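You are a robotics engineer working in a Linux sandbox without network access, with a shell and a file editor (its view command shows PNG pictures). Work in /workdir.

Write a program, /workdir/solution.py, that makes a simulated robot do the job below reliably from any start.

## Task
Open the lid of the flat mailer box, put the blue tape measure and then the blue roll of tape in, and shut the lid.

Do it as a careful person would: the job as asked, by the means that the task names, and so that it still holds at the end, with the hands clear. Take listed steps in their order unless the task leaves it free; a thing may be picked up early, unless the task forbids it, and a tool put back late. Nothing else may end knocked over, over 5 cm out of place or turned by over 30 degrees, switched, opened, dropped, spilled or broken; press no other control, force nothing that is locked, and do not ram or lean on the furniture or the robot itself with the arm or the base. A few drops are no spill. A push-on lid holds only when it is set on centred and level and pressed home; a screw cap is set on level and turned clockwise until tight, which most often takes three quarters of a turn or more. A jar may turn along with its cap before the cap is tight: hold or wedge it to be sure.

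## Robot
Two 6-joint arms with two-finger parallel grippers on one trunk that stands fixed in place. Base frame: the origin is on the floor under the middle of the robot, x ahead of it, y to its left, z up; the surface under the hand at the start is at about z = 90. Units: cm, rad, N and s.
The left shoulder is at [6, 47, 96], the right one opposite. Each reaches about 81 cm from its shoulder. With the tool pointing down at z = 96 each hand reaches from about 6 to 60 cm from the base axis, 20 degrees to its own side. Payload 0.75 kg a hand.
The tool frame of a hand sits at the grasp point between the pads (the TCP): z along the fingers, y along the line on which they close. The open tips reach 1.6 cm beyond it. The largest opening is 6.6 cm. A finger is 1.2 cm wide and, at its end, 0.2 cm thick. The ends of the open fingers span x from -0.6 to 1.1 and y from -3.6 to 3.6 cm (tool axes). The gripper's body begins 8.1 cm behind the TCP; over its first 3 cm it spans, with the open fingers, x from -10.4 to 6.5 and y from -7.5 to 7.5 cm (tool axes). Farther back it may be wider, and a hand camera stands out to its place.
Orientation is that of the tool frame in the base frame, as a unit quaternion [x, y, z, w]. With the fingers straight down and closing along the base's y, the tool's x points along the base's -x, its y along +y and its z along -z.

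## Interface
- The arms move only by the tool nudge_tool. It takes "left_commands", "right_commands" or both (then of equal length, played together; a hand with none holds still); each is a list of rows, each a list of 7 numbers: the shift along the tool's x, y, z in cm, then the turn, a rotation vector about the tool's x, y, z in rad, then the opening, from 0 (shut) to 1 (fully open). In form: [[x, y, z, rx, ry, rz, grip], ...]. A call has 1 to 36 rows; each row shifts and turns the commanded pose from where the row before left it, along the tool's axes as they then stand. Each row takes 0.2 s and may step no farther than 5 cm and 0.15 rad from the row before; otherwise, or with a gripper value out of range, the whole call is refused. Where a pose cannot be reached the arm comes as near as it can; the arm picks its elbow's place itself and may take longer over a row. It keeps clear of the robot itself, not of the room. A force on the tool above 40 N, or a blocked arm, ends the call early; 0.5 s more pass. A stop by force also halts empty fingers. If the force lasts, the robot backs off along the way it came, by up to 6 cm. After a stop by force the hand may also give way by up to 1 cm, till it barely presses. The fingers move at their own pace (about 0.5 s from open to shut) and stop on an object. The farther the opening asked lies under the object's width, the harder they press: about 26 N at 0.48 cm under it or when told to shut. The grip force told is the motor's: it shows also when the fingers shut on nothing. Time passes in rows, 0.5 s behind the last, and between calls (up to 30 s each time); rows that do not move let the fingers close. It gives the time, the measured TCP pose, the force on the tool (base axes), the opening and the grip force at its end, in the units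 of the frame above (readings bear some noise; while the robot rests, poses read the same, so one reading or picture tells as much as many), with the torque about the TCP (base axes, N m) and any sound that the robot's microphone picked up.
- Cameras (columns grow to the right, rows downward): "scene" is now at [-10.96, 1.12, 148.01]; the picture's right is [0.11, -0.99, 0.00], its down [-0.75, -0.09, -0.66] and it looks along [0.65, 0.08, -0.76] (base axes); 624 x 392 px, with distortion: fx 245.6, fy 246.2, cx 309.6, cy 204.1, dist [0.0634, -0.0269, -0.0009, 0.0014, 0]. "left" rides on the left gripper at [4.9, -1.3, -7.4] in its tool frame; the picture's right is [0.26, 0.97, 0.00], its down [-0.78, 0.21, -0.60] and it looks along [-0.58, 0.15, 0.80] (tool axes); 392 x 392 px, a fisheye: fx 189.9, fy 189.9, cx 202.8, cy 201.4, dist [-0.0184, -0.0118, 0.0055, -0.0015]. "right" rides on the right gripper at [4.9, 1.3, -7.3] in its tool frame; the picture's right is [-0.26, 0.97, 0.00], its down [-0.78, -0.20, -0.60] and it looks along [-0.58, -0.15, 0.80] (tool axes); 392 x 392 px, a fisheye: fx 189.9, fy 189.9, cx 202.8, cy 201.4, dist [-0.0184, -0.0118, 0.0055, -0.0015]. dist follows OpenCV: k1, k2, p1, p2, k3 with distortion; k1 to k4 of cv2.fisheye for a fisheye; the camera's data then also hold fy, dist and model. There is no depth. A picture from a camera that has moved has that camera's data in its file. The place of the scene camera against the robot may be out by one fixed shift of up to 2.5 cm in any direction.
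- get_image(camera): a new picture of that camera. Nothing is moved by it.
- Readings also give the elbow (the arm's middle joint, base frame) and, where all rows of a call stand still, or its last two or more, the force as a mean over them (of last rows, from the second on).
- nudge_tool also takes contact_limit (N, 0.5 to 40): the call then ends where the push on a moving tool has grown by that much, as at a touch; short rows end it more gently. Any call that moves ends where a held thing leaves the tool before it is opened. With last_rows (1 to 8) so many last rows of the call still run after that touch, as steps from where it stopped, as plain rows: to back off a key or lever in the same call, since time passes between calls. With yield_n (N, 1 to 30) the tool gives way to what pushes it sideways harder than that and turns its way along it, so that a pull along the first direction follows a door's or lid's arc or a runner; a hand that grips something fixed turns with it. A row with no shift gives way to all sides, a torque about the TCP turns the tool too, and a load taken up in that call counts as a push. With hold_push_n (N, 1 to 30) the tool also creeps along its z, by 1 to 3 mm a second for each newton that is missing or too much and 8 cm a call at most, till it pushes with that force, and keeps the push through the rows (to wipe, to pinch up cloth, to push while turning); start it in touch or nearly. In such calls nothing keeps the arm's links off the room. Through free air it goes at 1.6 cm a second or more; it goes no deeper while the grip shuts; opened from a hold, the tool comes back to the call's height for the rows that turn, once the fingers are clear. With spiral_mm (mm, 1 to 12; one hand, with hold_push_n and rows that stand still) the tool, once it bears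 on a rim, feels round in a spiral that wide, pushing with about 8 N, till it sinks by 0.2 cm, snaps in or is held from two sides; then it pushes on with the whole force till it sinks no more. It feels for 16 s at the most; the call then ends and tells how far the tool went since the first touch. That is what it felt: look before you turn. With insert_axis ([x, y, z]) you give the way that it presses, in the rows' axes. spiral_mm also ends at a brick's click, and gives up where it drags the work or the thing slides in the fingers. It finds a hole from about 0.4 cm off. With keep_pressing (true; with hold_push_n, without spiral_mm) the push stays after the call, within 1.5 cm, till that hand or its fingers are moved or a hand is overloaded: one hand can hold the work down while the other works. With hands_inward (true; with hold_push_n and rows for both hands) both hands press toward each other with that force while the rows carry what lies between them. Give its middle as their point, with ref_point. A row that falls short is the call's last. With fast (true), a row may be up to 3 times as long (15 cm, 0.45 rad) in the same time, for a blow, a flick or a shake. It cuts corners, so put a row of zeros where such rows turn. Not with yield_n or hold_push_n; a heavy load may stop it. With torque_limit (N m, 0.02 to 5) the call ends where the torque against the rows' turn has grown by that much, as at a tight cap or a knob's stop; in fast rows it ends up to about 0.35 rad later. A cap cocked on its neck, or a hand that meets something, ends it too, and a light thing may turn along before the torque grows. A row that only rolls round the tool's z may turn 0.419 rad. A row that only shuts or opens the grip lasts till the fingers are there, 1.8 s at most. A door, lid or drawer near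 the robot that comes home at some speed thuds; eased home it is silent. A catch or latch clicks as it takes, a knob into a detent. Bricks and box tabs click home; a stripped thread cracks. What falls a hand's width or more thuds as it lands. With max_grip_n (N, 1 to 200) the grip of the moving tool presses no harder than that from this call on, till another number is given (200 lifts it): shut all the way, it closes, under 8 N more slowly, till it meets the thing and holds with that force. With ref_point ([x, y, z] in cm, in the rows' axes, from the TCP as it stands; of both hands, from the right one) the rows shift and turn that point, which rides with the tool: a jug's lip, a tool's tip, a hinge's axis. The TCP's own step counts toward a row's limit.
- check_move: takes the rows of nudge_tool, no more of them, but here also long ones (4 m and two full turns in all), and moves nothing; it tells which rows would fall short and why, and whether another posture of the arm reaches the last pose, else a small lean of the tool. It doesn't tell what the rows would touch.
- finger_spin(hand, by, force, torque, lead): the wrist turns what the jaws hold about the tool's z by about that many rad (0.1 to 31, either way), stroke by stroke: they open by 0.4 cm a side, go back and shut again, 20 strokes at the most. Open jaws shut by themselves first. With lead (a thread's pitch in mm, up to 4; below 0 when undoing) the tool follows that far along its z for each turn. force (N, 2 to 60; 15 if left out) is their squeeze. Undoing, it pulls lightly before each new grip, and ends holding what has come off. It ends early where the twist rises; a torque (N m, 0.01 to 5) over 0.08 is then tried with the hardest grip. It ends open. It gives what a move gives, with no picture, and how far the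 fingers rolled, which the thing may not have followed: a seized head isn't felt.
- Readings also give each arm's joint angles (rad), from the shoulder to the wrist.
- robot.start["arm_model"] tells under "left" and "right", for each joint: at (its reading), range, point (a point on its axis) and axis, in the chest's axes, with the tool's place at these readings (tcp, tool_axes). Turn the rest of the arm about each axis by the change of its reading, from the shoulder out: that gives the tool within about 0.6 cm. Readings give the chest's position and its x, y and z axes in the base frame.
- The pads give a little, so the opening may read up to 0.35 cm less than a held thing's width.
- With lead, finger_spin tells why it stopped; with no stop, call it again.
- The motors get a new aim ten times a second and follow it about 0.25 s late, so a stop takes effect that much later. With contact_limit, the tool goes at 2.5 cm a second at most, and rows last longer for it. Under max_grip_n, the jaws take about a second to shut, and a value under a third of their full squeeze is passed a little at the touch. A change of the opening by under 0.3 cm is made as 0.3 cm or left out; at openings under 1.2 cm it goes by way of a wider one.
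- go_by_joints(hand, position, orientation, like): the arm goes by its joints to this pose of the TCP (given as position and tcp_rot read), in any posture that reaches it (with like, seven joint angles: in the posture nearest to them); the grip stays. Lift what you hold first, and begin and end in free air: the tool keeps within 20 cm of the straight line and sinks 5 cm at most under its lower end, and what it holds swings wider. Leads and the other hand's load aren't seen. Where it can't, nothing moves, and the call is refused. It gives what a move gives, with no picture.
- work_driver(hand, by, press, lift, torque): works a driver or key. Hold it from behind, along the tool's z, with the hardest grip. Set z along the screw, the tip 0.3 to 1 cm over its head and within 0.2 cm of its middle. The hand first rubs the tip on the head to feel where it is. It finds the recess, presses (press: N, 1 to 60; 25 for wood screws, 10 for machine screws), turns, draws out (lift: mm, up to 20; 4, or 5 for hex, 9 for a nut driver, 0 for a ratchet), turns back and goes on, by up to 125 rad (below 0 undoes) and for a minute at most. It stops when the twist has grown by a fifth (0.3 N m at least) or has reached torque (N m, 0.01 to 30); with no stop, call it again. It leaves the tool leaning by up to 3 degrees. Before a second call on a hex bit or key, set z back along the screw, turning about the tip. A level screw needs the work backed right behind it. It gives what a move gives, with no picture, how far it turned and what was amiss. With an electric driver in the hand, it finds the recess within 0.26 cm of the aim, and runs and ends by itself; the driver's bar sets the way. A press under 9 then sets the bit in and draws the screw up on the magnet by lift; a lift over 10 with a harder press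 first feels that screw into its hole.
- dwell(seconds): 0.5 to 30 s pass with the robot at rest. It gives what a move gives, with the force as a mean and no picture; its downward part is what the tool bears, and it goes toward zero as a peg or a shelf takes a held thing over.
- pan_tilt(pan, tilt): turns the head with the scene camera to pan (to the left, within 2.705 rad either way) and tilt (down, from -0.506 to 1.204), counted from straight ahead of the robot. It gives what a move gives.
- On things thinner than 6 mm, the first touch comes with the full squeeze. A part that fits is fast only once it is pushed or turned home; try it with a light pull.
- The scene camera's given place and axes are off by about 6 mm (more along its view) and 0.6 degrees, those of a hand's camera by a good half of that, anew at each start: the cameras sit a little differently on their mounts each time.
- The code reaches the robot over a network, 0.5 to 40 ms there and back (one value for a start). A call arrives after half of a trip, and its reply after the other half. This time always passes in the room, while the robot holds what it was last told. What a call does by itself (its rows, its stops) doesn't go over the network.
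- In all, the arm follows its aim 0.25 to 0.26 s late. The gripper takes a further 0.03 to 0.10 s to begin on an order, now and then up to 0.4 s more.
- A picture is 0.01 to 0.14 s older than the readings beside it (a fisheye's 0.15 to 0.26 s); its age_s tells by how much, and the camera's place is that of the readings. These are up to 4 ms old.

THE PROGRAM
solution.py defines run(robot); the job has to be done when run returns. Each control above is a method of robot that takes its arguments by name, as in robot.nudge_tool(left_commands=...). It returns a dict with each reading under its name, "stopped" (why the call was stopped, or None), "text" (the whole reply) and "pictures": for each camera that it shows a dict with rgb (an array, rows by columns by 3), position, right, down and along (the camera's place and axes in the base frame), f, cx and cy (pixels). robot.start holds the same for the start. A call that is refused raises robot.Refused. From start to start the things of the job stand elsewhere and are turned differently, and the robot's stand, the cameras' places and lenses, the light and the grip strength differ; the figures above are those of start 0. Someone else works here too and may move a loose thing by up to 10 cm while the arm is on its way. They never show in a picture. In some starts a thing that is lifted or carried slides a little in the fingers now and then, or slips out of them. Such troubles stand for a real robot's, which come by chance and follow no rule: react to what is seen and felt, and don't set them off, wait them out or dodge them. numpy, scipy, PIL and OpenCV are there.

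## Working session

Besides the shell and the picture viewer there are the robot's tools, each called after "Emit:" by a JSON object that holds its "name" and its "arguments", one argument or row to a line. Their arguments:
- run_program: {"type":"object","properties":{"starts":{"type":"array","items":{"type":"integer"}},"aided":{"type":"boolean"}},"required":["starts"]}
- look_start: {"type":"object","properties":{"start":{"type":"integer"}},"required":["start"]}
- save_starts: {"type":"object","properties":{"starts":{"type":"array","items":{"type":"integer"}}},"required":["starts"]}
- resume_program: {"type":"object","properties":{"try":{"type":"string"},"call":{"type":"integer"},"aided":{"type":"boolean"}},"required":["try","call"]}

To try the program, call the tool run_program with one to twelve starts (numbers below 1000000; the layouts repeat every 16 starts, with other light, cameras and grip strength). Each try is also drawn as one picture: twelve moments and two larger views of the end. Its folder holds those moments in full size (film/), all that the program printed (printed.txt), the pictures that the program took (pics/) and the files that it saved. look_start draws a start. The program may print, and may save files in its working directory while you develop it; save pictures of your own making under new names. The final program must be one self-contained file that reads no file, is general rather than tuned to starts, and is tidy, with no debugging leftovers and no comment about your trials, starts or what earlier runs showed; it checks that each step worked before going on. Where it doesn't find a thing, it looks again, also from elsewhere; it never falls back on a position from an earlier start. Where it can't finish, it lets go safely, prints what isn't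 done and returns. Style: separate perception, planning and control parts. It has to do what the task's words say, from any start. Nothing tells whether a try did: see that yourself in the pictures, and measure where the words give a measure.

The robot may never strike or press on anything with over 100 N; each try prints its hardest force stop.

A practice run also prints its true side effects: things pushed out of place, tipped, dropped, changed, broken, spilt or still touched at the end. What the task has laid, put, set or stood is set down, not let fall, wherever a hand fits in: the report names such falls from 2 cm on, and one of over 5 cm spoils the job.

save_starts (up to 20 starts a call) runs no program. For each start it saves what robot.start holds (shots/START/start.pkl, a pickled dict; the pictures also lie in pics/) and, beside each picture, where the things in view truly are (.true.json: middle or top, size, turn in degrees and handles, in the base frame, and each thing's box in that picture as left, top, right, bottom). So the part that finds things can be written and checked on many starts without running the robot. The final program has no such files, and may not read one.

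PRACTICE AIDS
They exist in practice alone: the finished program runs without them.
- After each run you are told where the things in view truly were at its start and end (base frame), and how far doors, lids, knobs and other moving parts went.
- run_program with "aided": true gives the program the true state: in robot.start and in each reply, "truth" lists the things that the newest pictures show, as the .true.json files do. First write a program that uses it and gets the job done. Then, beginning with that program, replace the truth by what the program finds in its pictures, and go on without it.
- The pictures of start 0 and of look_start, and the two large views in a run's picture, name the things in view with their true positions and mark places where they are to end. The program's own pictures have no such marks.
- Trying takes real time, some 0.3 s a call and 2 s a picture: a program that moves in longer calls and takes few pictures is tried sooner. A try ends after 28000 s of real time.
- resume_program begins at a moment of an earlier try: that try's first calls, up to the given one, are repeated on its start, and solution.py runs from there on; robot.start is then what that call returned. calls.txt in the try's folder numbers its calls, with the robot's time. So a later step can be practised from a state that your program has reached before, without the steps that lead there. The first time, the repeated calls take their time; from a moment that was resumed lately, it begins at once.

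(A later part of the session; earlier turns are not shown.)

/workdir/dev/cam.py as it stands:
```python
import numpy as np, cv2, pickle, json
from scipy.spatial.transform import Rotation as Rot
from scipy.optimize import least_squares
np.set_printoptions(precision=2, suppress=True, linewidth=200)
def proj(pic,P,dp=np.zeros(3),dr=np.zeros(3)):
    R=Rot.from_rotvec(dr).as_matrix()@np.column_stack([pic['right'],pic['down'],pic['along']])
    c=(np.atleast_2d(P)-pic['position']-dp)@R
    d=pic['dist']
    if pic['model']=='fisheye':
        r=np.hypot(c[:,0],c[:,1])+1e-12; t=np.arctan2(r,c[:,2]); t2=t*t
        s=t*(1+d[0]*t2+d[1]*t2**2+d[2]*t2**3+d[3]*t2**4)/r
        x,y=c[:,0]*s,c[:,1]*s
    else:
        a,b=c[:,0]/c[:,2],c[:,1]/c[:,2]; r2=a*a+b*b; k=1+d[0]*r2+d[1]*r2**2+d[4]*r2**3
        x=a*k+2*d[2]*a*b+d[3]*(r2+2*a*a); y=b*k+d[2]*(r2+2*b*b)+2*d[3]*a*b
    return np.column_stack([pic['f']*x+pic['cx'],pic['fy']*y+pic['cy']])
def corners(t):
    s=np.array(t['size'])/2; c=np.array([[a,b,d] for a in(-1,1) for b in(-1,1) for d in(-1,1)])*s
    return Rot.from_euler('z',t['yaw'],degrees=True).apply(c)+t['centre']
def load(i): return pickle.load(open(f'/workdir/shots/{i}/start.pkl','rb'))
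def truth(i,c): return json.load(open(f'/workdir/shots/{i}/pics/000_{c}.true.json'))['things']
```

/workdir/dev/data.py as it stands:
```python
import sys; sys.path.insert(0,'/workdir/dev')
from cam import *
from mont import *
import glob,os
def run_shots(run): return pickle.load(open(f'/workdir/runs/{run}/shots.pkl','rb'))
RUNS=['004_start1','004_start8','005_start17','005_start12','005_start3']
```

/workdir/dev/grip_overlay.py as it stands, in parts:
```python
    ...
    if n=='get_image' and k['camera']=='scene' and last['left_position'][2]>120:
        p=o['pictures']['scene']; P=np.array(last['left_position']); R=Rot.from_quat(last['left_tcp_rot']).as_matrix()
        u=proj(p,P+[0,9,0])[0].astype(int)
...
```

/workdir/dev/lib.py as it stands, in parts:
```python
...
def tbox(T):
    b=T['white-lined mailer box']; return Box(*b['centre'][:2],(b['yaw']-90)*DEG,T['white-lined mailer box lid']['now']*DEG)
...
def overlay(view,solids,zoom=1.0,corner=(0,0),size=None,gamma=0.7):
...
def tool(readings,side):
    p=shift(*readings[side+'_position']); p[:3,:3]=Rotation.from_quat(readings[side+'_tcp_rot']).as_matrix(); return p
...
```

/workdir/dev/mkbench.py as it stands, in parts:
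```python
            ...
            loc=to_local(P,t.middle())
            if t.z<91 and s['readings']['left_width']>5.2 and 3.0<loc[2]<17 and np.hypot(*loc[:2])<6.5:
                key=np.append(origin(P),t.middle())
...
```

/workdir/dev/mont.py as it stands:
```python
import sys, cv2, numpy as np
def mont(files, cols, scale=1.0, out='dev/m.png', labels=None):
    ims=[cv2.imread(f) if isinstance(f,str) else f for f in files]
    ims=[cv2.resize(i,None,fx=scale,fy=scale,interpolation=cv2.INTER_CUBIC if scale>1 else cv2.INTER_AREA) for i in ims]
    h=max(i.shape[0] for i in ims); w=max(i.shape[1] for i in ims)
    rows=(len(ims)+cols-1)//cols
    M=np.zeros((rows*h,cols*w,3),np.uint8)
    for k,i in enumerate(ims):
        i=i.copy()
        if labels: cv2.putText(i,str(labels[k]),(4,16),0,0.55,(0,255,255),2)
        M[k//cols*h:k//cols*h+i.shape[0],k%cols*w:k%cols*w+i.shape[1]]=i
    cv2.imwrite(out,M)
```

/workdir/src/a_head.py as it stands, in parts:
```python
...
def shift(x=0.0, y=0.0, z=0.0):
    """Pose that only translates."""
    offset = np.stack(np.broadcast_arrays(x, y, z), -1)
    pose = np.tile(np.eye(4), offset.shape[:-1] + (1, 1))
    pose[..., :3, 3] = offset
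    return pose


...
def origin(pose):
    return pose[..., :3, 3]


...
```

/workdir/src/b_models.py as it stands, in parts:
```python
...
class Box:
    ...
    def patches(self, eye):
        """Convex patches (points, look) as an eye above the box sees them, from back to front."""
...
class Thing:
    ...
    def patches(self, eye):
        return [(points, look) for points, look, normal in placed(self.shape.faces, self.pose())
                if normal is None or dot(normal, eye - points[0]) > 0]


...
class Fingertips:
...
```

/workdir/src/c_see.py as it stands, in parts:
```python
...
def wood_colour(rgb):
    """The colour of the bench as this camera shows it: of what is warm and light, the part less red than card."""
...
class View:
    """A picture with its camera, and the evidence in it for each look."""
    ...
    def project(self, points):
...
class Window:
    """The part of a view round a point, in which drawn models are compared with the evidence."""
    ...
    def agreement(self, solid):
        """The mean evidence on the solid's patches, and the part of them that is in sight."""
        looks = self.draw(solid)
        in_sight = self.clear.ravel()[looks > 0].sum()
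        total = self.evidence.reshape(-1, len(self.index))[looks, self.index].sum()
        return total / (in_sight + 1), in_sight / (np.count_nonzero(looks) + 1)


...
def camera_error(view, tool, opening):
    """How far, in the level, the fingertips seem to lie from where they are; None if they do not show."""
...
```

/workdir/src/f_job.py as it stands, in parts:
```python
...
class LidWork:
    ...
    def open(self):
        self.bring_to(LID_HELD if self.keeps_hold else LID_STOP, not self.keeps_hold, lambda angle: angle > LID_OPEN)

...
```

```bash
cd /workdir; cat src/c_see.py; cat dev/log.py; cat build.sh
```

```text
# ======================================================================================
# Perception
# ======================================================================================

def colour_axes(rgb):
    """Tint (green to purple), coolness and brightness of each pixel, on a log scale."""
    red, green, blue = np.moveaxis(np.log(cv2.GaussianBlur(rgb.astype(np.float32), (0, 0), 0.5) + 4), -1, 0)
    return np.stack([red + 0.5 * blue - 1.5 * green, blue - red, red], -1)


def wood_colour(rgb):
    """The colour of the bench as this camera shows it: of what is warm and light, the part less red than card."""
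    colours = colour_axes(cv2.blur(rgb, (3, 3)))
    tint, cool, light = np.moveaxis(colours, -1, 0)
    wood = (cool < -0.45) & (cool > -1.3) & (rgb[..., 0] < 246)
    if wood.sum() < 1500:
        return np.array([0.04, -0.7, np.percentile(light, 85)])
    wood &= light >= np.percentile(light[wood], 65)
    return np.median(colours[wood & (tint < np.percentile(tint[wood], 15) + 0.08)], 0)


def classify(rgb, wood, close):
    """How well each pixel suits each look; below 0 it does not. Colours are judged against that of the wood.

    From close by, blue stands apart from black; from afar they run together.
    """
    tint, cool, light = np.moveaxis(colour_axes(rgb) - wood, -1, 0)
    light = np.exp(light)
    is_blue = ramp(cool, 0.7, 1.15) * ramp(tint, -0.1, -0.02) * ramp(light, 0.05, 0.09)
    is_dark = np.maximum(np.minimum(ramp(cool, 0.05, 0.4), ramp(light, 0.85, 0.4)), ramp(light, 0.3, 0.2))
    is_white = ramp(cool, 0.25, 0.5) * ramp(light, 0.3, 0.5) * ramp(cool, 1.1, 0.9)
    is_brown = ramp(tint, 0.03, 0.1) * ramp(tint, 0.4, 0.3) * ramp(cool, 0.14, 0.02) * ramp(light, 0.22, 0.37)
    is_wood = ramp(cool, 0.38, 0.28) * ramp(np.abs(tint), 0.3, 0.2) * ramp(light, 0.3, 0.45)
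    looks = {BROWN: is_brown, WHITE: is_white, WOOD: is_wood, DARK: is_dark, BLUE: is_blue, HOLE: 1 - is_blue,
             BLACK_PART: is_dark - 1.5 * is_blue if close else is_dark,
             BLUE_PART: 0.5 * is_dark + 2 * is_blue - 0.1 if close else is_dark + is_blue - 0.3}
    return np.array([2 * looks[look] - 1 if look else 0 * light for look in range(len(looks) + 1)], np.float32)


class View:
    """A picture with its camera, and the evidence in it for each look."""

    def __init__(self, picture, wood, offset=(0, 0, 0)):
        self.lens = picture
        self.eye = np.array(picture["position"]) + offset
        self.axes = np.column_stack([picture["right"], picture["down"], picture["along"]])
        self.on_hand = picture["model"] == "fisheye"
        self.evidence = classify(picture["rgb"], wood, close=self.on_hand)
        self.clear = np.ones(self.evidence.shape[1:], np.uint8)
        if self.on_hand:
            rows, columns = np.indices(self.clear.shape)
            self.clear[np.hypot(columns - picture["cx"], rows - picture["cy"]) > 0.49 * len(rows)] = 0

    def project(self, points):
        local = (points - self.eye) @ self.axes
        k = self.lens["dist"]
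        if self.on_hand:
            off_axis = np.maximum(length(local[..., :2]), 1e-9)
            angle = np.arctan2(off_axis, local[..., 2])
            square = np.minimum(angle, 1.4) ** 2
            bent = angle * (1 + square * (k[0] + square * (k[1] + square * (k[2] + square * k[3]))))
            flat = local[..., :2] * (bent / off_axis)[..., None]
        else:
            flat = local[..., :2] / np.maximum(local[..., 2:], 1e-3)
            square = np.minimum(dot(flat, flat), 2.5)[..., None]
            flat = flat * (1 + square * (k[0] + square * k[1]))
        return flat * (self.lens["f"], self.lens["fy"]) + (self.lens["cx"], self.lens["cy"])

    def scale(self, points):
        """Pixels to a cm at these points."""
        return self.lens["f"] / length(points - self.eye)

    def hide(self, balls):
        """Leaves out the pixels behind balls (x, y, z, radius)."""
        for pixel, radius in zip(self.project(balls[:, :3]), balls[:, 3] * self.scale(balls[:, :3])):
            cv2.circle(self.clear, tuple(np.clip(pixel, -9999, 9999).astype(int).tolist()), int(1.15 * radius) + 2, 0, -1)

    def paint(self, canvas, patches, corner=0, zoom=1.0):
        for points, look in patches:
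            pixels = np.clip((self.project(points) - corner) * zoom, -9999, 9999)
            cv2.fillConvexPoly(canvas, cv2.convexHull(np.round(16 * pixels).astype(np.int32)), int(look), shift=4)
        return canvas

    def outline(self, solids, margin):
        """Mask of the pixels within margin (pixels) of these solids."""
        canvas = np.zeros_like(self.clear)
        for solid in solids:
            self.paint(canvas, [(points, 1) for points, _ in solid.patches(self.eye)])
        return ndimage.binary_dilation(canvas, iterations=margin)

    def cover(self, solids, margin=1):
        """Leaves out the pixels of these solids."""
        self.clear[self.outline(solids, margin)] = 0

    def sample(self, image, points):
        """The image's values where the points show; 0 outside of it."""
        pixels = self.project(points)
        return ndimage.map_coordinates(image.astype(np.float32), [pixels[..., 1], pixels[..., 0]], order=1)


class Window:
    """The part of a view round a point, in which drawn models are compared with the evidence."""

    def __init__(self, view, middle, radius, size, edge_width):
        self.view = view
        scale = 1.2 * view.scale(middle)
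        self.corner = view.project(middle) - radius * scale
        self.zoom = size / (2 * radius * scale)
        warp = np.column_stack([np.eye(2), -self.corner]) * self.zoom
        self.clear = cv2.warpAffine(view.clear.astype(np.float32), warp, (size, size))
        self.evidence = np.array([cv2.warpAffine(layer, warp, (size, size)) for layer in view.evidence]) * self.clear

        def blurred(image):
            return cv2.GaussianBlur(image, (0, 0), edge_width * scale * self.zoom)

        surround = np.array([blurred(layer) for layer in self.evidence]) / (blurred(self.clear) + 0.02)
        self.contrast = self.evidence - 0.8 * surround * self.clear
        self.index = np.arange(size * size)
        self.pixel_area = (1.2 / (scale * self.zoom)) ** 2

    def draw(self, solid):
        canvas = np.zeros(self.clear.shape, np.uint8)
        return self.view.paint(canvas, solid.patches(self.view.eye), self.corner, self.zoom).ravel()

    def score(self, solid):
        """How well the solid's patches stand out from what is round them, in square cm."""
        return self.pixel_area * self.contrast.reshape(-1, len(self.index))[self.draw(solid), self.index].sum()

    def agreement(self, solid):
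        """The mean evidence on the solid's patches, and the part of them that is in sight."""
        looks = self.draw(solid)
        in_sight = self.clear.ravel()[looks > 0].sum()
        total = self.evidence.reshape(-1, len(self.index))[looks, self.index].sum()
        return total / (in_sight + 1), in_sight / (np.count_nonzero(looks) + 1)


def climb(score, steps, evaluations=200):
    """The change, made of up to five times each row of steps, that gives the highest score."""
    def loss(counts):
        return -score(counts @ steps) if np.abs(counts).max() <= 5 else 1e9

    steps, best = np.asarray(steps, float), np.zeros(len(steps))
    for size in (1.0, -0.4):
        simplex = np.vstack([best, best + size * np.eye(len(steps))])
        best = optimize.minimize(loss, best, method="Nelder-Mead", options=dict(
            initial_simplex=simplex, xatol=0.02, fatol=np.inf, maxfev=evaluations // 2)).x
    return best @ steps


def peaks(values, spacing, least, count):
    """Flat indices of the highest local maxima."""
    found = np.flatnonzero((values == ndimage.maximum_filter(values, spacing)) & (values > least))
    return found[np.argsort(-values.ravel()[found])][:count]


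def bench_cells(height):
    """Points at this height over the work area, one to a cm, as rows of equal x."""
    return np.stack(np.meshgrid(np.arange(10.0, 81), np.arange(-75.0, 76), BENCH_Z + height, indexing="ij"), -1)


# ---- the box ----

def box_window(view, box, size=300):
    return Window(view, origin(box.pose()) + 10 * Z, 46, size, 2.5)


def refine_box(window, box, free_height=False):
    """Fits the box's place, and its height or else the lid's angle."""
    steps = [(1, 0, 0, 0, 0), (0, 1, 0, 0, 0), (0, 0, 0, 2 * DEG, 0)]
    steps.append((*1.5 * unit(origin(box.pose()) - window.view.eye), 0, 0) if free_height else (0, 0, 0, 0, 3 * DEG))

    def changed(change):
        x, y, z, heading, lid = change + (box.x, box.y, box.z, box.heading, box.lid)
        return Box(x, y, heading, np.clip(lid, 0, LID_STOP), z)

    return changed(climb(lambda change: window.score(changed(change)), steps))


def best_box_nearby(window, box, offsets, headings):
    return max((replace(box, x=box.x + dx, y=box.y + dy, heading=box.heading + change)
                for dx, dy, change in zip(*grid(offsets, offsets, headings))), key=window.score)


def find_shut_box(view):
    """The shut box, or None. Its height is fitted too, as that tells how far off the camera's place is."""
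    cells = bench_cells(WALL_HEIGHT / 2)[:, :, 0]
    brown = ndimage.uniform_filter(view.sample(view.evidence[BROWN] * view.clear, cells), (35, 45))
    found = []
    for x, y, _ in cells.reshape(-1, 3)[peaks(brown, 15, 0.1, 2)]:
        guess = Box(x - 3, y, 0)
        guess = best_box_nearby(box_window(view, guess, 110), guess, np.arange(-9, 10, 3), np.arange(-30, 31, 7.5) * DEG)
        window = box_window(view, guess)
        guess = refine_box(window, guess, free_height=True)
        box = max((refine_box(window, replace(guess, heading=guess.heading + half_turn), free_height=True)
                   for half_turn in (0, np.pi)), key=window.score)
        if window.agreement(box)[0] > 0.5 and abs(box.z - BENCH_Z) < 5:
            found.append((window.score(box), box))
    return max(found, key=lambda entry: entry[0])[1] if found else None


def track_box(view, box):
    """The box and its lid as they are now, or None. It may have been pushed or moved."""
    coarse, fine = box_window(view, box, 110), box_window(view, box)

    def with_best_lid(guess):
        return max((replace(guess, lid=angle) for angle in np.linspace(0, LID_STOP, 38)), key=coarse.score)

    moved = best_box_nearby(coarse, box, np.arange(-10, 11, 2.5), np.array([-15, 0, 15]) * DEG)
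    box = max((refine_box(fine, with_best_lid(guess)) for guess in (box, moved)), key=fine.score)
    return box if fine.agreement(box)[0] > 0.4 else None


def camera_error(view, tool, opening):
    """How far, in the level, the fingertips seem to lie from where they are; None if they do not show."""
    window = Window(view, origin(tool), 11, 180, 0.7)

    def tips(offset):
        return Fingertips(shift(*offset) @ tool, opening)

    guess = np.array(max(zip(*grid(np.arange(-5, 5, 0.4), np.arange(-5, 5, 0.4))), key=lambda offset: window.score(tips(offset))))
    error = guess + climb(lambda change: window.score(tips(guess + change)), 0.3 * np.eye(2), 80)
    return np.append(error, 0) if window.agreement(tips(error))[0] > 0 else None


# ---- the things ----

@dataclass
class Sighting:
    thing: Thing
    score: float
    agreement: float
    in_sight: float
    blue_area: float

    def signs(self):
        """How many of two signs there are that the thing is there: its outline stands out, and its blue shows."""
        if self.agreement < 0.3 or self.in_sight < 0.4:
            return 0
        return int(self.score > 9.5) + int(self.blue_area > self.thing.shape.least_blue * self.in_sight ** 2)

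    def likely(self):
        return self.signs() > 0

    def sure(self):
        return self.signs() > 1


def thing_window(view, thing, size=150, edge_width=0.8):
    """Its scale is taken at one height for all things, so that their scores can be compared."""
    sight = thing.middle() - view.eye
    return Window(view, view.eye + sight * (BENCH_Z + 2.5 - view.eye[2]) / sight[2], 9, size, edge_width)


def fit_thing(view, guess):
    """Fits a thing near the guess. From close by, its size tells its distance, too."""
    coarse, fine = thing_window(view, guess, 72, 1.2), thing_window(view, guess)
    steps = [(0.5, 0, 0, 0), (0, 0.5, 0, 0)]
    if len(guess.shape.yaws) > 1:
        steps.append((0, 0, 0, 10 * DEG))
    if view.on_hand:
        steps.append((*0.6 * unit(guess.middle() - view.eye), 0))

    def changed(thing, change):
        x, y, z, yaw = change + (thing.x, thing.y, thing.z, thing.yaw)
        return Thing(thing.shape, x, y, yaw, z)

    def score(thing):
        return fine.score(thing) - 3 * (thing.z - BENCH_Z) ** 2

    def refined(thing):
        return changed(thing, climb(lambda change: score(changed(thing, change)), steps, 50 * len(steps)))

    guesses = [max((replace(guess, x=guess.x + dx, y=guess.y + dy, yaw=yaw) for dx, dy in zip(*grid(range(-3, 4), range(-3, 4)))),
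                   key=coarse.score) for yaw in guess.yaw + guess.shape.yaws]
    return sighting_of(view, max(map(refined, sorted(guesses, key=score)[-3:]), key=score))


def sighting_of(view, thing):
    window = thing_window(view, thing)
    blue = (window.evidence[BLUE] + window.clear).ravel()[window.draw(thing) > 0] / 2
    return Sighting(thing, window.score(thing), *window.agreement(thing), window.pixel_area * blue.sum())


def guesses_for(view, shape):
    """The thing at those places on the bench where a dark spot with some blue shows."""
    cells = bench_cells(0.7 * shape.height)[:, :, 0]
    seen = view.sample(view.clear, cells)
    blue, dark = (view.sample((view.evidence[look] + 1) / 2 * view.clear, cells) for look in (BLUE, DARK))
    core, surround = (ndimage.gaussian_filter(dark, width) / (ndimage.gaussian_filter(seen, width) + 0.01) for width in (2, 5))
    interest = ((core - 0.7 * surround) * np.sqrt(ndimage.gaussian_filter(blue, 2))
                * (surround < 0.7) * (cells[..., 0] > BENCH_FRONT) * (cells[..., 1] > LEFT_HANDS_LIMIT))
    return [Thing(shape, x, y) for x, y, _ in cells.reshape(-1, 3)[peaks(interest, 5, 0.005, 3)]]


def find_things(view, names):
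    """Sightings of the named things, by name, as far as they show. What is found is hidden in the view."""
    found = {}
    while len(found) < len(names):
        best = best_sure([fit_thing(view, guess) for shape in SHAPES if shape.name in names and shape.name not in found
                          for guess in guesses_for(view, shape)])
        if best is None:
            break
        best = best_sure([best, fit_thing(view, best.thing)])
        found[best.thing.shape.name] = best
        view.cover([best.thing])
    return found


def best_sure(sightings):
    return max(filter(Sighting.sure, sightings), key=lambda sighting: sighting.score, default=None)


# ---- everything else on the bench ----

CLUTTER_LEVELS = np.arange(0.0, 22)


def clutter_heights(view, box, things):
    """How high, over each bench cell, something may stand: as far up as no bare wood shows behind it."""
    cells = bench_cells(CLUTTER_LEVELS)
    known = view.outline([box, *things], 4) | (view.clear == 0)
    covered = ndimage.binary_opening((view.evidence[WOOD] < 0) & ~known, np.ones((2, 2)))
    on_other, on_known = view.sample(covered, cells) > 0.3, view.sample(known, cells) > 0.3
    behind_thing = view.sample(view.outline(things, 4), cells[:, :, 0]) > 0.3
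    feet = ndimage.binary_dilation(on_other[:, :, 0], np.ones((1, 3)), iterations=6, mask=behind_thing)
    feet &= cells[:, :, 0, 0] > box.x - HALF_DEPTH / 2
    open_run = ndimage.minimum_filter1d(~(on_other | on_known), 6, axis=2, origin=-3, mode="nearest")
    solid = on_other & (np.cumsum(open_run, axis=2) == 0)
    return feet * np.max(solid * (CLUTTER_LEVELS + 1), axis=2)


class Clutter:
    """Distances from columns that stand on the bench cells."""

    def __init__(self, heights):
        self.corner = bench_cells(0.0)[0, 0, 0]
        free = np.arange(45) >= heights[..., None]
        free[-1, :, 0] = False
        self.field = ndimage.distance_transform_edt(free) - 0.5

    def distance(self, points):
        return ndimage.map_coordinates(self.field, np.moveaxis(points - self.corner, -1, 0), order=1, mode="nearest")




# ---------------- development logging ----------------
import pickle, time, traceback
np.set_printoptions(precision=1, suppress=True, linewidth=200)
_T, _SHOTS, _LOG, _TAG = {}, [], [], ['']
def _log(*a): _LOG.append(' '.join(str(x) for x in a))
def _tb():
    b = _T['white-lined mailer box']; return np.array([*b['centre'][:2], b['yaw'] - 90, _T['white-lined mailer box lid']['now']])
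def _tt(name): return _T.get({'tape measure': 'tape measure', 'roll of tape': 'insulating tape roll'}[name])
_call = Link.call
def call(self, control, **a):
    r = _call(self, control, **a); self.n = getattr(self, 'n', 0) + 1
    for t in r.get('truth', []): _T[t['name']] = t
    if control == 'get_image':
        cam = a['camera']
        _SHOTS.append(dict(tag=_TAG[0], n=self.n, cam=cam, pic=r['pictures'][cam], truth=dict(_T), seen=[t['name'] for t in r.get('truth', [])], offset=_W[0].offset.copy(), box=_W[0].box and vars(_W[0].box).copy(),
            things={k: (SHAPES.index(v.shape), v.x, v.y, v.yaw, v.z) for k, v in _W[0].things.items()}, packed=set(_W[0].packed),
            readings={k: v for k, v in self.readings.items() if k not in ('pictures', 'truth', 'text', 'arm_model')}))
    if r.get('stopped'): _log('  #%d STOP' % self.n, r['stopped'][:330], a.get('contact_limit', ''))
    return r
Link.call = call
_W = []
_init = Watch.__init__
def init(self, *a): _init(self, *a); _W.append(self)
Watch.__init__ = init
def _wrap(cls, name, after):
    f = getattr(cls, name)
    def g(self, *a, **k):
        _TAG[0] = name
        r = f(self, *a, **k); after(self, a, r); return r
    setattr(cls, name, g)
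def _boxline(w):
    b = w.box; e = np.array([b.x, b.y, b.heading / DEG, b.lid / DEG]); s = str(e)
    if _T:
        d = e - _tb(); d[2] = (d[2] + 180) % 360 - 180; s += ' err %s' % d
    return s
def _thingline(t):
    s = '%s%s %s' % (t.shape.name[:4], 'L' if t.shape is MEASURE_LYING else '', np.array([t.x, t.y, t.z, t.yaw / DEG]))
    u = _tt(t.shape.name) if _T else None
    if u: s += ' err %s' % np.array([t.x - u['centre'][0], t.y - u['centre'][1], t.z - u['foot_top_z'][0], 0 if t.shape is ROLL else (t.yaw / DEG - u['yaw'] + 90) % 180 - 90])
    return s
def _n(): return '#%d s%d' % (_W[0].link.n, len(_SHOTS) - 1)
_wrap(Watch, 'find_box', lambda w, a, r: _log(_n(), 'find_box', _boxline(w), 'offset', w.offset))
_wrap(Watch, 'calibrate', lambda w, a, r: _log(_n(), 'calibrate', r, _boxline(w), 'offset', w.offset))
_wrap(Watch, 'follow_box', lambda w, a, r: _log(_n(), 'box', _boxline(w)))
_wrap(Watch, 'survey', lambda w, a, r: _log(_n(), 'survey', *[_thingline(t) for t in w.in_overview]))
_wrap(Watch, 'look_round', lambda w, a, r: _log(_n(), 'round', *[_thingline(t) for t in w.things.values()]))
_wrap(Watch, 'look_closely', lambda w, a, r: _log(_n(), 'close', _thingline(r), 'hand', origin(a[0].pose())))
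_wrap(Hand, 'lower', lambda h, a, r: _log(_n(), 'lower', r, origin(h.pose()) - origin(a[0]), h.reading('force')))
_wrap(Hand, 'touch_down', lambda h, a, r: _log(_n(), 'touch_down', origin(h.pose()) - origin(a[0]), 'aim', origin(h.goal()) - origin(a[0]), h.reading('force')))
_wrap(Hand, 'set_fingers', lambda h, a, r: _log(_n(), 'fingers', a[0], h.width(), 'at', origin(h.pose()), 'lean %.0f' % (np.arccos(-h.pose()[2, 2]) / DEG)))
_wrap(LidWork, 'fork', lambda l, a, r: _log(_n(), 'forked', l.hand.side, l.swing.radius, l.swing.pitches / DEG, l.swing.slants / DEG))
_run = run
def run(robot):
    t0 = time.process_time()
    try: _run(robot)
    finally:
        open('log.txt', 'w').write('\n'.join(_LOG) + '\ncpu %.0f\n' % (time.process_time() - t0))
        pickle.dump(dict(start=robot.start, shots=_SHOTS), open('shots.pkl', 'wb'))
#!/bin/bash
# usage: build.sh [dev]
cd /workdir; cat src/*.py > solution.py; [ "$1" = dev ] && cat dev/log.py >> solution.py; python -c "import ast;ast.parse(open('solution.py').read())" && wc -l solution.py
```

```bash
cd /workdir/dev; ls ../runs/018_start65 ../runs/018_start65/film; cat > flap.py <<'E'
import sys,pickle,numpy as np
d=pickle.load(open(f'../runs/{sys.argv[1]}/shots.pkl','rb'))
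for i,s in enumerate(d['shots']):
    t=s['truth']
    f=t.get('white-lined mailer box end flap'); b=t.get('white-lined mailer box'); l=t.get('white-lined mailer box lid')
    print(i,s['n'],s['tag'],s['cam'],'flap',f and f.get('now'),'lid',l and l['now'],'box',b and (b['centre'],b['yaw']),'L',s['readings']['left_position'], 'belief', s['box'] and np.round([s['box']['x'],s['box']['y'],np.degrees(s['box']['heading'])],1))
E
python flap.py 018_start65; cat ../runs/018_start65/printed.txt; cat ../runs/018_start65/calls.txt | head -120
```

```text
../runs/018_start65:
calls.txt
film
film.png
log.txt
pics
printed.txt
shots.pkl
solution.py

../runs/018_start65/film:
00_0s.png
01_16s.png
02_35s.png
03_56s.png
04_69s.png
05_79s.png
06_124s.png
07_154s.png
08_181s.png
09_218s.png
10_244s.png
11_264s.png
0 2 find_box scene flap 43.0 lid -0.0 box ([42.8, -4.5, 94.4], 87.0) L [30.03, 46.99, 115.81] belief None
1 3 survey scene flap 43.0 lid -0.0 box ([42.8, -4.5, 94.4], 87.0) L [30.03, 46.99, 115.81] belief [42.6 -6.1 -3. ]
2 5 calibrate scene flap 43.0 lid -0.0 box ([42.8, -4.5, 94.4], 87.0) L [30.32, 5.38, 106.67] belief [42.6 -6.1 -3. ]
3 7 follow_box scene flap 43.0 lid -0.0 box ([42.8, -4.5, 94.4], 87.0) L [30.35, 46.92, 115.54] belief [39.5 -7.9 -3. ]
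4 8 survey scene flap 43.0 lid -0.0 box ([42.8, -4.5, 94.4], 87.0) L [30.35, 46.92, 115.54] belief [39.5 -7.9 -2.6]
5 10 follow_box scene flap 43.0 lid -0.0 box ([42.8, -4.5, 94.4], 87.0) L [30.22, 47.04, 115.56] belief [39.5 -7.9 -2.6]
6 13 follow_box scene flap 43.0 lid -0.0 box ([42.8, -4.5, 94.4], 87.0) L [42.54, 16.5, 101.98] belief [39.5 -7.9 -2.7]
7 18 follow_box scene flap 43.0 lid 27.0 box ([42.8, -4.6, 94.4], 87.0) L [41.89, 9.73, 107.07] belief [39.5 -7.9 -2.7]
8 20 follow_box scene flap 43.0 lid 58.5 box ([42.7, -4.6, 94.4], 87.0) L [34.87, 11.05, 114.04] belief [39.5 -7.9 -2.7]
9 22 follow_box scene flap 43.0 lid 93.3 box ([42.7, -4.6, 94.4], 87.0) L [25.0, 11.32, 116.57] belief [39.4 -8.1 -2.8]
10 24 follow_box scene flap 43.0 lid 138.2 box ([42.7, -4.6, 94.4], 87.0) L [16.59, 11.59, 113.89] belief [39.3 -8.2 -2.8]
11 26 follow_box scene flap 43.0 lid 150.0 box ([42.7, -4.9, 94.4], 88.0) L [9.94, 12.28, 108.46] belief [38.9 -8.3 -3.1]
12 28 follow_box scene flap 43.0 lid 150.0 box ([42.7, -4.9, 94.4], 88.0) L [12.86, 18.68, 106.74] belief [38.8 -8.6 -2.6]
13 30 follow_box scene flap 43.0 lid 150.0 box ([42.7, -4.9, 94.4], 88.0) L [29.65, 46.86, 115.61] belief [39.1 -8.6 -2.7]
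14 31 survey scene flap 43.0 lid 150.0 box ([42.7, -4.9, 94.4], 88.0) L [29.65, 46.86, 115.61] belief [39.1 -8.6 -2.8]
15 34 look_closely left flap 43.0 lid 150.0 box ([42.7, -4.9, 94.4], 88.0) L [30.72, 29.28, 104.48] belief [39.1 -8.6 -2.8]
16 37 look_closely left flap 43.0 lid 150.0 box ([42.7, -4.9, 94.4], 88.0) L [32.61, 32.26, 104.53] belief [39.1 -8.6 -2.8]
17 40 look_closely left flap 43.0 lid 150.0 box ([42.7, -4.9, 94.4], 88.0) L [33.58, 31.32, 100.37] belief [39.1 -8.6 -2.8]
18 46 follow_box scene flap 43.0 lid 150.0 box ([42.7, -4.9, 94.4], 88.0) L [33.45, 31.33, 95.33] belief [39.1 -8.6 -2.8]
19 55 look_closely left flap 43.0 lid 150.0 box ([41.6, -4.4, 94.4], 90.0) L [32.87, 0.56, 104.92] belief [39.2 -8.5 -2.8]
20 58 follow_box scene flap 43.0 lid 150.0 box ([41.6, -4.4, 94.4], 90.0) L [30.49, 46.79, 115.56] belief [39.2 -8.5 -2.8]
21 59 survey scene flap 43.0 lid 150.0 box ([41.6, -4.4, 94.4], 90.0) L [30.49, 46.79, 115.56] belief [37.8 -8.  -0.5]
22 62 look_closely left flap 43.0 lid 150.0 box ([41.6, -4.4, 94.4], 90.0) L [39.04, 32.0, 100.2] belief [37.8 -8.  -0.5]
23 65 look_closely left flap 43.0 lid 150.0 box ([41.6, -4.4, 94.4], 90.0) L [41.46, 35.23, 100.1] belief [37.8 -8.  -0.5]
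24 69 look_closely left flap 43.0 lid 150.0 box ([41.6, -4.4, 94.4], 90.0) L [42.27, 33.57, 95.21] belief [37.8 -8.  -0.5]
25 78 follow_box scene flap 43.0 lid 150.0 box ([41.6, -4.4, 94.4], 90.0) L [43.53, 31.58, 92.45] belief [37.8 -8.  -0.5]
26 90 look_closely left flap 43.0 lid 150.0 box ([41.6, -4.4, 94.4], 90.0) L [45.41, 1.44, 98.85] belief [38.1 -8.1 -0.5]
27 94 follow_box scene flap 43.0 lid 150.0 box ([41.6, -4.4, 94.4], 90.0) L [30.6, 46.84, 115.67] belief [38.1 -8.1 -0.5]
28 97 follow_box scene flap 43.0 lid 150.0 box ([41.6, -4.4, 94.4], 90.0) L [8.65, 18.16, 108.95] belief [38.  -8.  -0.6]
29 102 follow_box scene flap 43.0 lid 134.8 box ([41.7, -4.6, 94.4], 90.0) L [13.77, 11.15, 116.46] belief [38.  -8.  -0.6]
30 104 follow_box scene flap 43.0 lid 105.8 box ([41.7, -4.6, 94.4], 90.0) L [24.31, 10.99, 119.23] belief [37.9 -8.2 -0.1]
31 106 follow_box scene flap 43.0 lid 73.3 box ([41.7, -4.6, 94.4], 90.0) L [35.17, 10.73, 115.97] belief [38.3 -8.3  0.2]
32 108 follow_box scene flap 43.0 lid 23.5 box ([41.7, -4.6, 94.4], 90.0) L [42.26, 10.6, 108.73] belief [38.5 -8.1 -0.3]
33 110 follow_box scene flap 42.8 lid -0.0 box ([41.7, -4.6, 94.4], 90.0) L [44.09, 10.35, 99.42] belief [38.3 -8.   0.5]
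34 112 follow_box scene flap 57.5 lid -0.0 box ([41.7, -4.6, 94.4], 90.0) L [43.21, 17.2, 99.85] belief [38.4 -8.   0. ]
Done: both things are in the box, and its lid is shut.
1 1.1 s pan_tilt
2 1.2 s get_image
3 3.1 s get_image
4 15.6 s nudge_tool
5 15.6 s get_image
6 23.8 s nudge_tool
7 23.8 s get_image
8 24.6 s get_image
9 35.4 s nudge_tool
10 35.5 s get_image
11 45.7 s nudge_tool
12 50.0 s nudge_tool
13 50.1 s get_image
14 51.6 s nudge_tool
15 53.1 s nudge_tool
16 53.8 s nudge_tool
17 56.2 s nudge_tool
18 56.2 s get_image
19 59.3 s nudge_tool
20 59.3 s get_image
21 62.7 s nudge_tool
22 62.7 s get_image
23 65.6 s nudge_tool
24 65.7 s get_image
25 68.5 s nudge_tool
26 68.5 s get_image
27 70.9 s nudge_tool
28 71.0 s get_image
29 78.6 s nudge_tool
30 78.6 s get_image
31 79.3 s get_image
32 94.5 s nudge_tool
33 95.5 s dwell
34 95.6 s get_image
35 105.2 s nudge_tool
36 106.2 s dwell
37 106.2 s get_image
38 112.6 s nudge_tool
39 113.6 s dwell
40 113.6 s get_image
41 117.5 s nudge_tool
42 120.2 s nudge_tool
43 121.0 s nudge_tool
44 121.7 s nudge_tool
45 123.6 s nudge_tool
46 123.7 s get_image
47 126.3 s nudge_tool
48 133.9 s nudge_tool
49 134.6 s nudge_tool
50 136.3 s nudge_tool
51 137.3 s nudge_tool
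52 138.2 s nudge_tool
53 140.6 s nudge_tool
54 141.6 s dwell
55 141.6 s get_image
56 152.2 s nudge_tool
57 153.6 s nudge_tool
58 153.6 s get_image
59 154.5 s get_image
60 162.4 s nudge_tool
61 163.5 s dwell
62 163.5 s get_image
63 167.3 s nudge_tool
64 168.3 s dwell
65 168.4 s get_image
66 170.4 s nudge_tool
67 171.1 s nudge_tool
68 172.2 s dwell
69 172.2 s get_image
70 173.6 s nudge_tool
71 175.3 s nudge_tool
72 176.0 s nudge_tool
73 177.2 s nudge_tool
74 177.9 s nudge_tool
75 178.7 s nudge_tool
76 179.4 s nudge_tool
77 181.1 s nudge_tool
78 181.2 s get_image
79 183.3 s nudge_tool
80 191.8 s nudge_tool
81 197.0 s nudge_tool
82 197.7 s nudge_tool
83 199.4 s nudge_tool
84 200.4 s nudge_tool
85 201.3 s nudge_tool
86 202.3 s nudge_tool
87 203.0 s nudge_tool
88 205.3 s nudge_tool
89 206.4 s dwell
90 206.4 s get_image
91 207.5 s nudge_tool
92 215.7 s nudge_tool
93 218.1 s nudge_tool
94 218.1 s get_image
95 227.8 s nudge_tool
96 228.9 s nudge_tool
97 229.0 s get_image
98 230.6 s nudge_tool
99 232.3 s nudge_tool
100 233.1 s nudge_tool
101 235.4 s nudge_tool
102 235.4 s get_image
103 238.3 s nudge_tool
104 238.3 s get_image
105 241.5 s nudge_tool
106 241.5 s get_image
107 244.4 s nudge_tool
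108 244.4 s get_image
109 247.2 s nudge_tool
110 247.3 s get_image
111 249.9 s nudge_tool
112 249.9 s get_image
113 259.5 s nudge_tool
114 264.1 s nudge_tool
```

```bash
cd /workdir/dev; cat lib.py shots.py | head -120; cat > t_cal.py <<'E'
import sys,pickle,glob,numpy as np,cv2
sys.path.insert(0,'.')
src=''.join(open(f).read() for f in sorted(glob.glob('../src/*.py')))
exec(src)
d=pickle.load(open(f'../runs/{sys.argv[1]}/shots.pkl','rb'))
for i,s in enumerate(d['shots']):
    if s['tag']=='calibrate':
        pic=s['pic']; wood=wood_colour(d['shots'][0]['pic']['rgb'])
        v=View(pic,wood,s['offset'])
        r=s['readings']; tool=shift(*r['left_position']); tool[:3,:3]=Rotation.from_quat(r['left_tcp_rot']).as_matrix()
        e=camera_error(v,tool,r['left_width']); print(i,e,s['offset'])
        c=v.project(origin(tool)).astype(int)
        img=pic['rgb'].copy(); k=6
        big=cv2.resize(img,None,fx=k,fy=k,interpolation=cv2.INTER_CUBIC); raw=big.copy()
        for off,col in ((np.zeros(3),(0,255,0)),(e,(255,0,0))):
            if off is None: continue
            for p,_ in Fingertips(shift(*off)@tool,r['left_width']).patches(v.eye):
                cv2.polylines(big,[cv2.convexHull(((v.project(p)+.5)*k).astype(np.int32))],True,col,1)
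        sl=(slice(max(c[1]-55,0)*k,(c[1]+55)*k),slice(max(c[0]-55,0)*k,(c[0]+55)*k))
        cv2.imwrite('m0.png',np.hstack([raw[sl],big[sl]])[...,::-1])
E
python t_cal.py 018_start65
```

```text
import sys; sys.path.insert(0,'/workdir/dev')
import glob
_src=''.join(open(f).read() for f in sorted(glob.glob('/workdir/src/*.py')))
exec(compile(_src,'all','exec'))
from data import load,truth,run_shots,RUNS,mont,pickle
np.set_printoptions(precision=2, suppress=True, linewidth=200)
def tdict(T): return T if isinstance(T,dict) else {t['name']:t for t in T}
def tbox(T):
    b=T['white-lined mailer box']; return Box(*b['centre'][:2],(b['yaw']-90)*DEG,T['white-lined mailer box lid']['now']*DEG)
def tthings(T):
    out={}
    for sh,n in((MEASURE,'tape measure'),(ROLL,'insulating tape roll')):
        t=T[n]
        if sh is MEASURE and t['tilt']>60: sh=MEASURE_LYING
        out[sh.name]=Thing(sh,*t['centre'][:2],t['yaw']*DEG,t['foot_top_z'][0])
    return out
def overlay(view,solids,zoom=1.0,corner=(0,0),size=None,gamma=0.7):
    im=view.lens['rgb'][:,:,::-1]; corner=np.array(corner,float)
    size=size or (int(im.shape[1]*zoom),int(im.shape[0]*zoom))
    im=cv2.warpAffine(np.ascontiguousarray(im),np.column_stack([np.eye(2),-corner])*zoom,size,flags=cv2.INTER_CUBIC)
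    im=np.clip((im/255.)**gamma*255,0,255).astype(np.uint8)
    for s in solids:
        c=view.paint(np.zeros(im.shape[:2],np.uint8),s.patches(view.eye),corner,zoom)
        e=(c!=np.roll(c,1,0))|(c!=np.roll(c,1,1)); im[e]=(0,255,0)
    return im
def tool(readings,side):
    p=shift(*readings[side+'_position']); p[:3,:3]=Rotation.from_quat(readings[side+'_tcp_rot']).as_matrix(); return p
def moved_balls(pose,b): return np.column_stack([transform(pose,b[:,:3]),b[:,3]])
def hview(s,wood=None):
    v=View(s['pic'],wood if wood is not None else wood_colour(s['pic']['rgb'])); v.hide(moved_balls(tool(s['readings'],s['cam']),finger_balls(s['readings'][s['cam']+'_width']))); return v
"""Shows logged shots with the program's beliefs drawn in: shots.py RUN i j k ... [-z zoom]"""
from lib import *
def load_run(run): return pickle.load(open(glob.glob(f'/workdir/runs/{run}')[0]+'/shots.pkl','rb'))
def things_of(s): return {k:Thing(SHAPES[v[0]],*v[1:]) for k,v in s['things'].items()}
class FakeLink:
    def __init__(s,start,r): s.start=start; s.readings=r
def shot_view(d,s,mask=True):
    wood=wood_colour([t for t in d['shots'] if t['cam']==s['cam']][0]['pic']['rgb'])
    if s['cam']=='scene':
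        v=View(s['pic'],wood,s['offset'])
        if mask:
            for side in('left','right'): v.hide(Hand(FakeLink(d['start'],s['readings']),side).balls())
        return v
    return hview(s,wood) if mask else View(s['pic'],wood)
if __name__=='__main__':
    d=load_run(sys.argv[1]); ims=[];lab=[]
    for i in map(int,sys.argv[2:]):
        s=d['shots'][i]; v=shot_view(d,s); im=overlay(v,([Box(**s['box'])] if s['box'] else [])+list(things_of(s).values()))
        im[v.clear==0]=(im[v.clear==0]*0.7+np.array([0,0,50])).astype(np.uint8)
        ims.append(cv2.copyMakeBorder(im,0,0,0,624-im.shape[1],cv2.BORDER_CONSTANT)); lab.append(f"s{i} #{s['n']}")
    mont(ims,2,1.2,'/workdir/dev/m0.png',lab)
2 [3.12736931 1.8487112  0.        ] [0.         0.         1.33234337]
```

View /workdir/dev/m0.png

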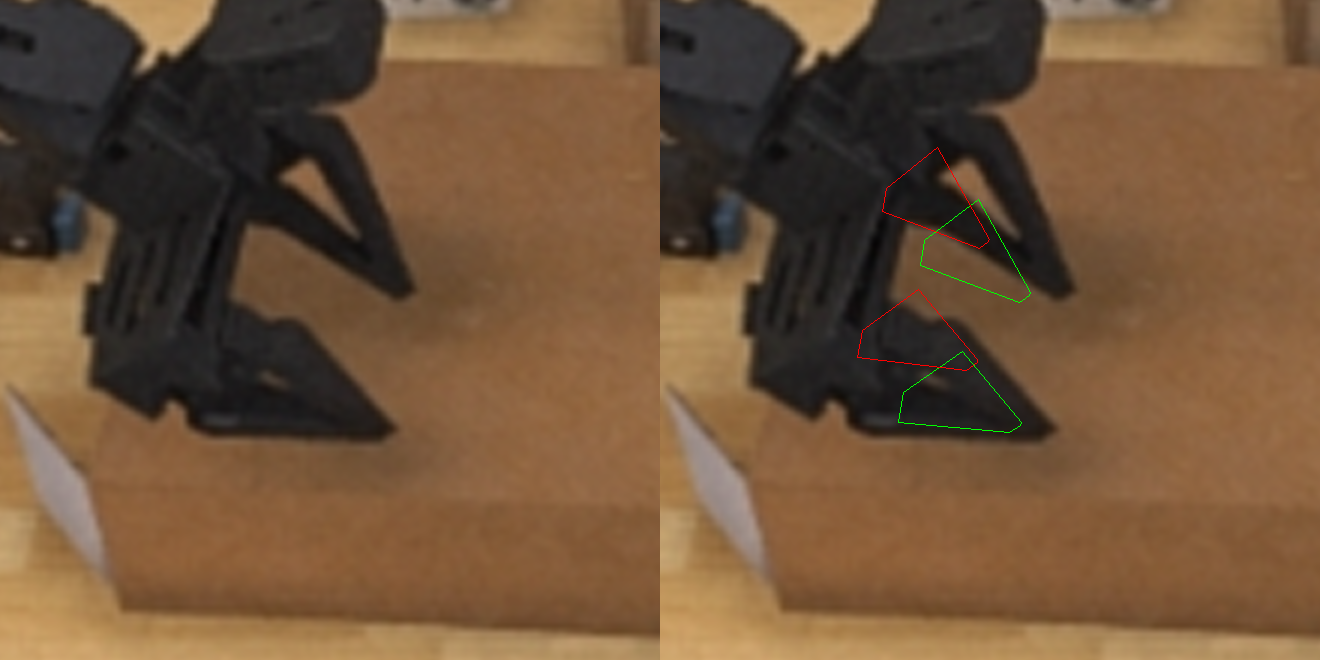

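```bash
cd /workdir/dev; cat data.py | head -40; cat > mkcal.py <<'E'
import glob,pickle
out=[];seen=set()
for f in sorted(glob.glob('/workdir/runs/*/shots.pkl')):
    try: d=pickle.load(open(f,'rb'))
    except Exception as e: continue
    if not isinstance(d,dict) or 'shots' not in d: continue
    for s in d['shots']:
        if s.get('tag')=='calibrate':
            key=f.split('/')[-2]
            out.append(dict(run=key,shot=s,first=d['shots'][0]['pic']))
pickle.dump(out,open('cal.pkl','wb')); print(len(out),[o['run'] for o in out])
E
python mkcal.py
cat > t_cal.py <<'E'
from lib import *
C=pickle.load(open('cal.pkl','rb'))
ims=[];lab=[]
for c in C:
    s=c['shot']; pic=s['pic']; v=View(pic,wood_colour(c['first']['rgb']),s['offset']); r=s['readings']; T=tool(r,'left')
    e=camera_error(v,T,r['left_width'])
    b=s['box']; tb=tbox(s['truth']) if s['truth'] else None
    res=None if e is None or tb is None else np.array([b['x']-e[0]-tb.x,b['y']-e[1]-tb.y])
    ag=None
    if e is not None:
        w=Window(v,origin(T),11,180,0.7); ag=w.agreement(Fingertips(shift(*e)@T,r['left_width']))[0]
    print(c['run'],e if e is None else e[:2],'box resid',res,'agree',ag and round(float(ag),2))
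    k=3; cc=v.project(origin(T))-40
    ims.append(overlay(v,[] if e is None else [Fingertips(shift(*e)@T,r['left_width'])],k,cc,(80*k,80*k))); lab.append(c['run'][4:])
mont(ims,7,1,'/workdir/dev/m0.png',lab)
E
python t_cal.py
```

```text
import sys; sys.path.insert(0,'/workdir/dev')
from cam import *
from mont import *
import glob,os
def run_shots(run): return pickle.load(open(f'/workdir/runs/{run}/shots.pkl','rb'))
RUNS=['004_start1','004_start8','005_start17','005_start12','005_start3']
32 ['006_start0', '006_start1', '007_start12', '007_start2', '007_start3', '007_start8', '009_start12', '009_start2', '009_start8', '010_start4', '010_start5', '010_start6', '010_start7', '011_start10', '011_start11', '011_start13', '011_start14', '011_start15', '011_start9', '016_start36', '016_start37', '016_start46', '016_start48', '016_start61', '018_start64', '018_start65', '018_start66', '018_start67', '018_start72', '018_start76', '018_start78', '018_start79']
006_start0 [-0.09  0.35] box resid [-0.23 -0.31] agree 0.65
006_start1 [0.73 1.55] box resid [-0.21 -0.22] agree 0.44
007_start12 [-1.09  1.72] box resid [-23.42   2.83] agree 0.98
007_start2 [-0.48  1.82] box resid [0.27 0.18] agree 0.48
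007_start3 [-0.71  0.7 ] box resid [-0.51 -1.17] agree 0.76
007_start8 [0.68 1.39] box resid [-0.4  -0.49] agree 0.53
009_start12 [ 1.38 -0.7 ] box resid [0.36 0.17] agree 0.61
009_start2 [-0.47  1.57] box resid [0.18 0.42] agree 0.48
009_start8 [0.61 1.21] box resid [-0.49 -0.18] agree 0.56
010_start4 [-0.02 -1.53] box resid [-0.63 -0.54] agree 0.7
010_start5 [-0.69 -0.47] box resid [-0.22 -0.5 ] agree 0.63
010_start6 [1.   0.28] box resid [-0.24 -0.66] agree 0.71
010_start7 [1.83 1.4 ] box resid [ 0.83 -0.01] agree 0.65
011_start10 [1.87 2.42] box resid [ 0.32 -0.53] agree 0.49
011_start11 [-0.85  0.9 ] box resid [-0.11  0.09] agree 0.76
011_start13 [ 1.75 -1.81] box resid [-1.    0.14] agree 0.63
011_start14 [ 1.15 -0.37] box resid [ 0.23 -0.07] agree 0.46
011_start15 [-0.14 -1.26] box resid [-0.06  0.06] agree 0.58
011_start9 [0.95 1.51] box resid [ 0.19 -0.1 ] agree 0.65
016_start36 [ 1.87 -1.35] box resid [-0.54 -0.2 ] agree 0.61
016_start37 [0.   1.03] box resid [ 0.14 -0.43] agree 0.64
016_start46 [-0.22  0.69] box resid [ 0.27 -0.3 ] agree 0.5
016_start48 [1.06 0.36] box resid [-0.28 -0.34] agree 0.72
016_start61 [0.47 1.55] box resid [-0.89 -0.08] agree 0.75
018_start64 [ 1.09 -0.42] box resid [-0.23 -0.49] agree 0.67
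018_start65 [3.13 1.85] box resid [-3.33 -3.41] agree 0.72
018_start66 [-0.14  0.58] box resid [0.21 0.1 ] agree 0.49
018_start67 [0.69 2.26] box resid [-0.68 -0.79] agree 0.67
018_start72 [0.92 2.67] box resid [-0.25 -0.41] agree 0.67
018_start76 [ 1.8  -0.32] box resid [-0.29  0.3 ] agree 0.61
018_start78 [1.94 1.39] box resid [0.5  0.05] agree 0.43
018_start79 [-1.07  1.61] box resid [-0.31 -0.35] agree 0.47
```

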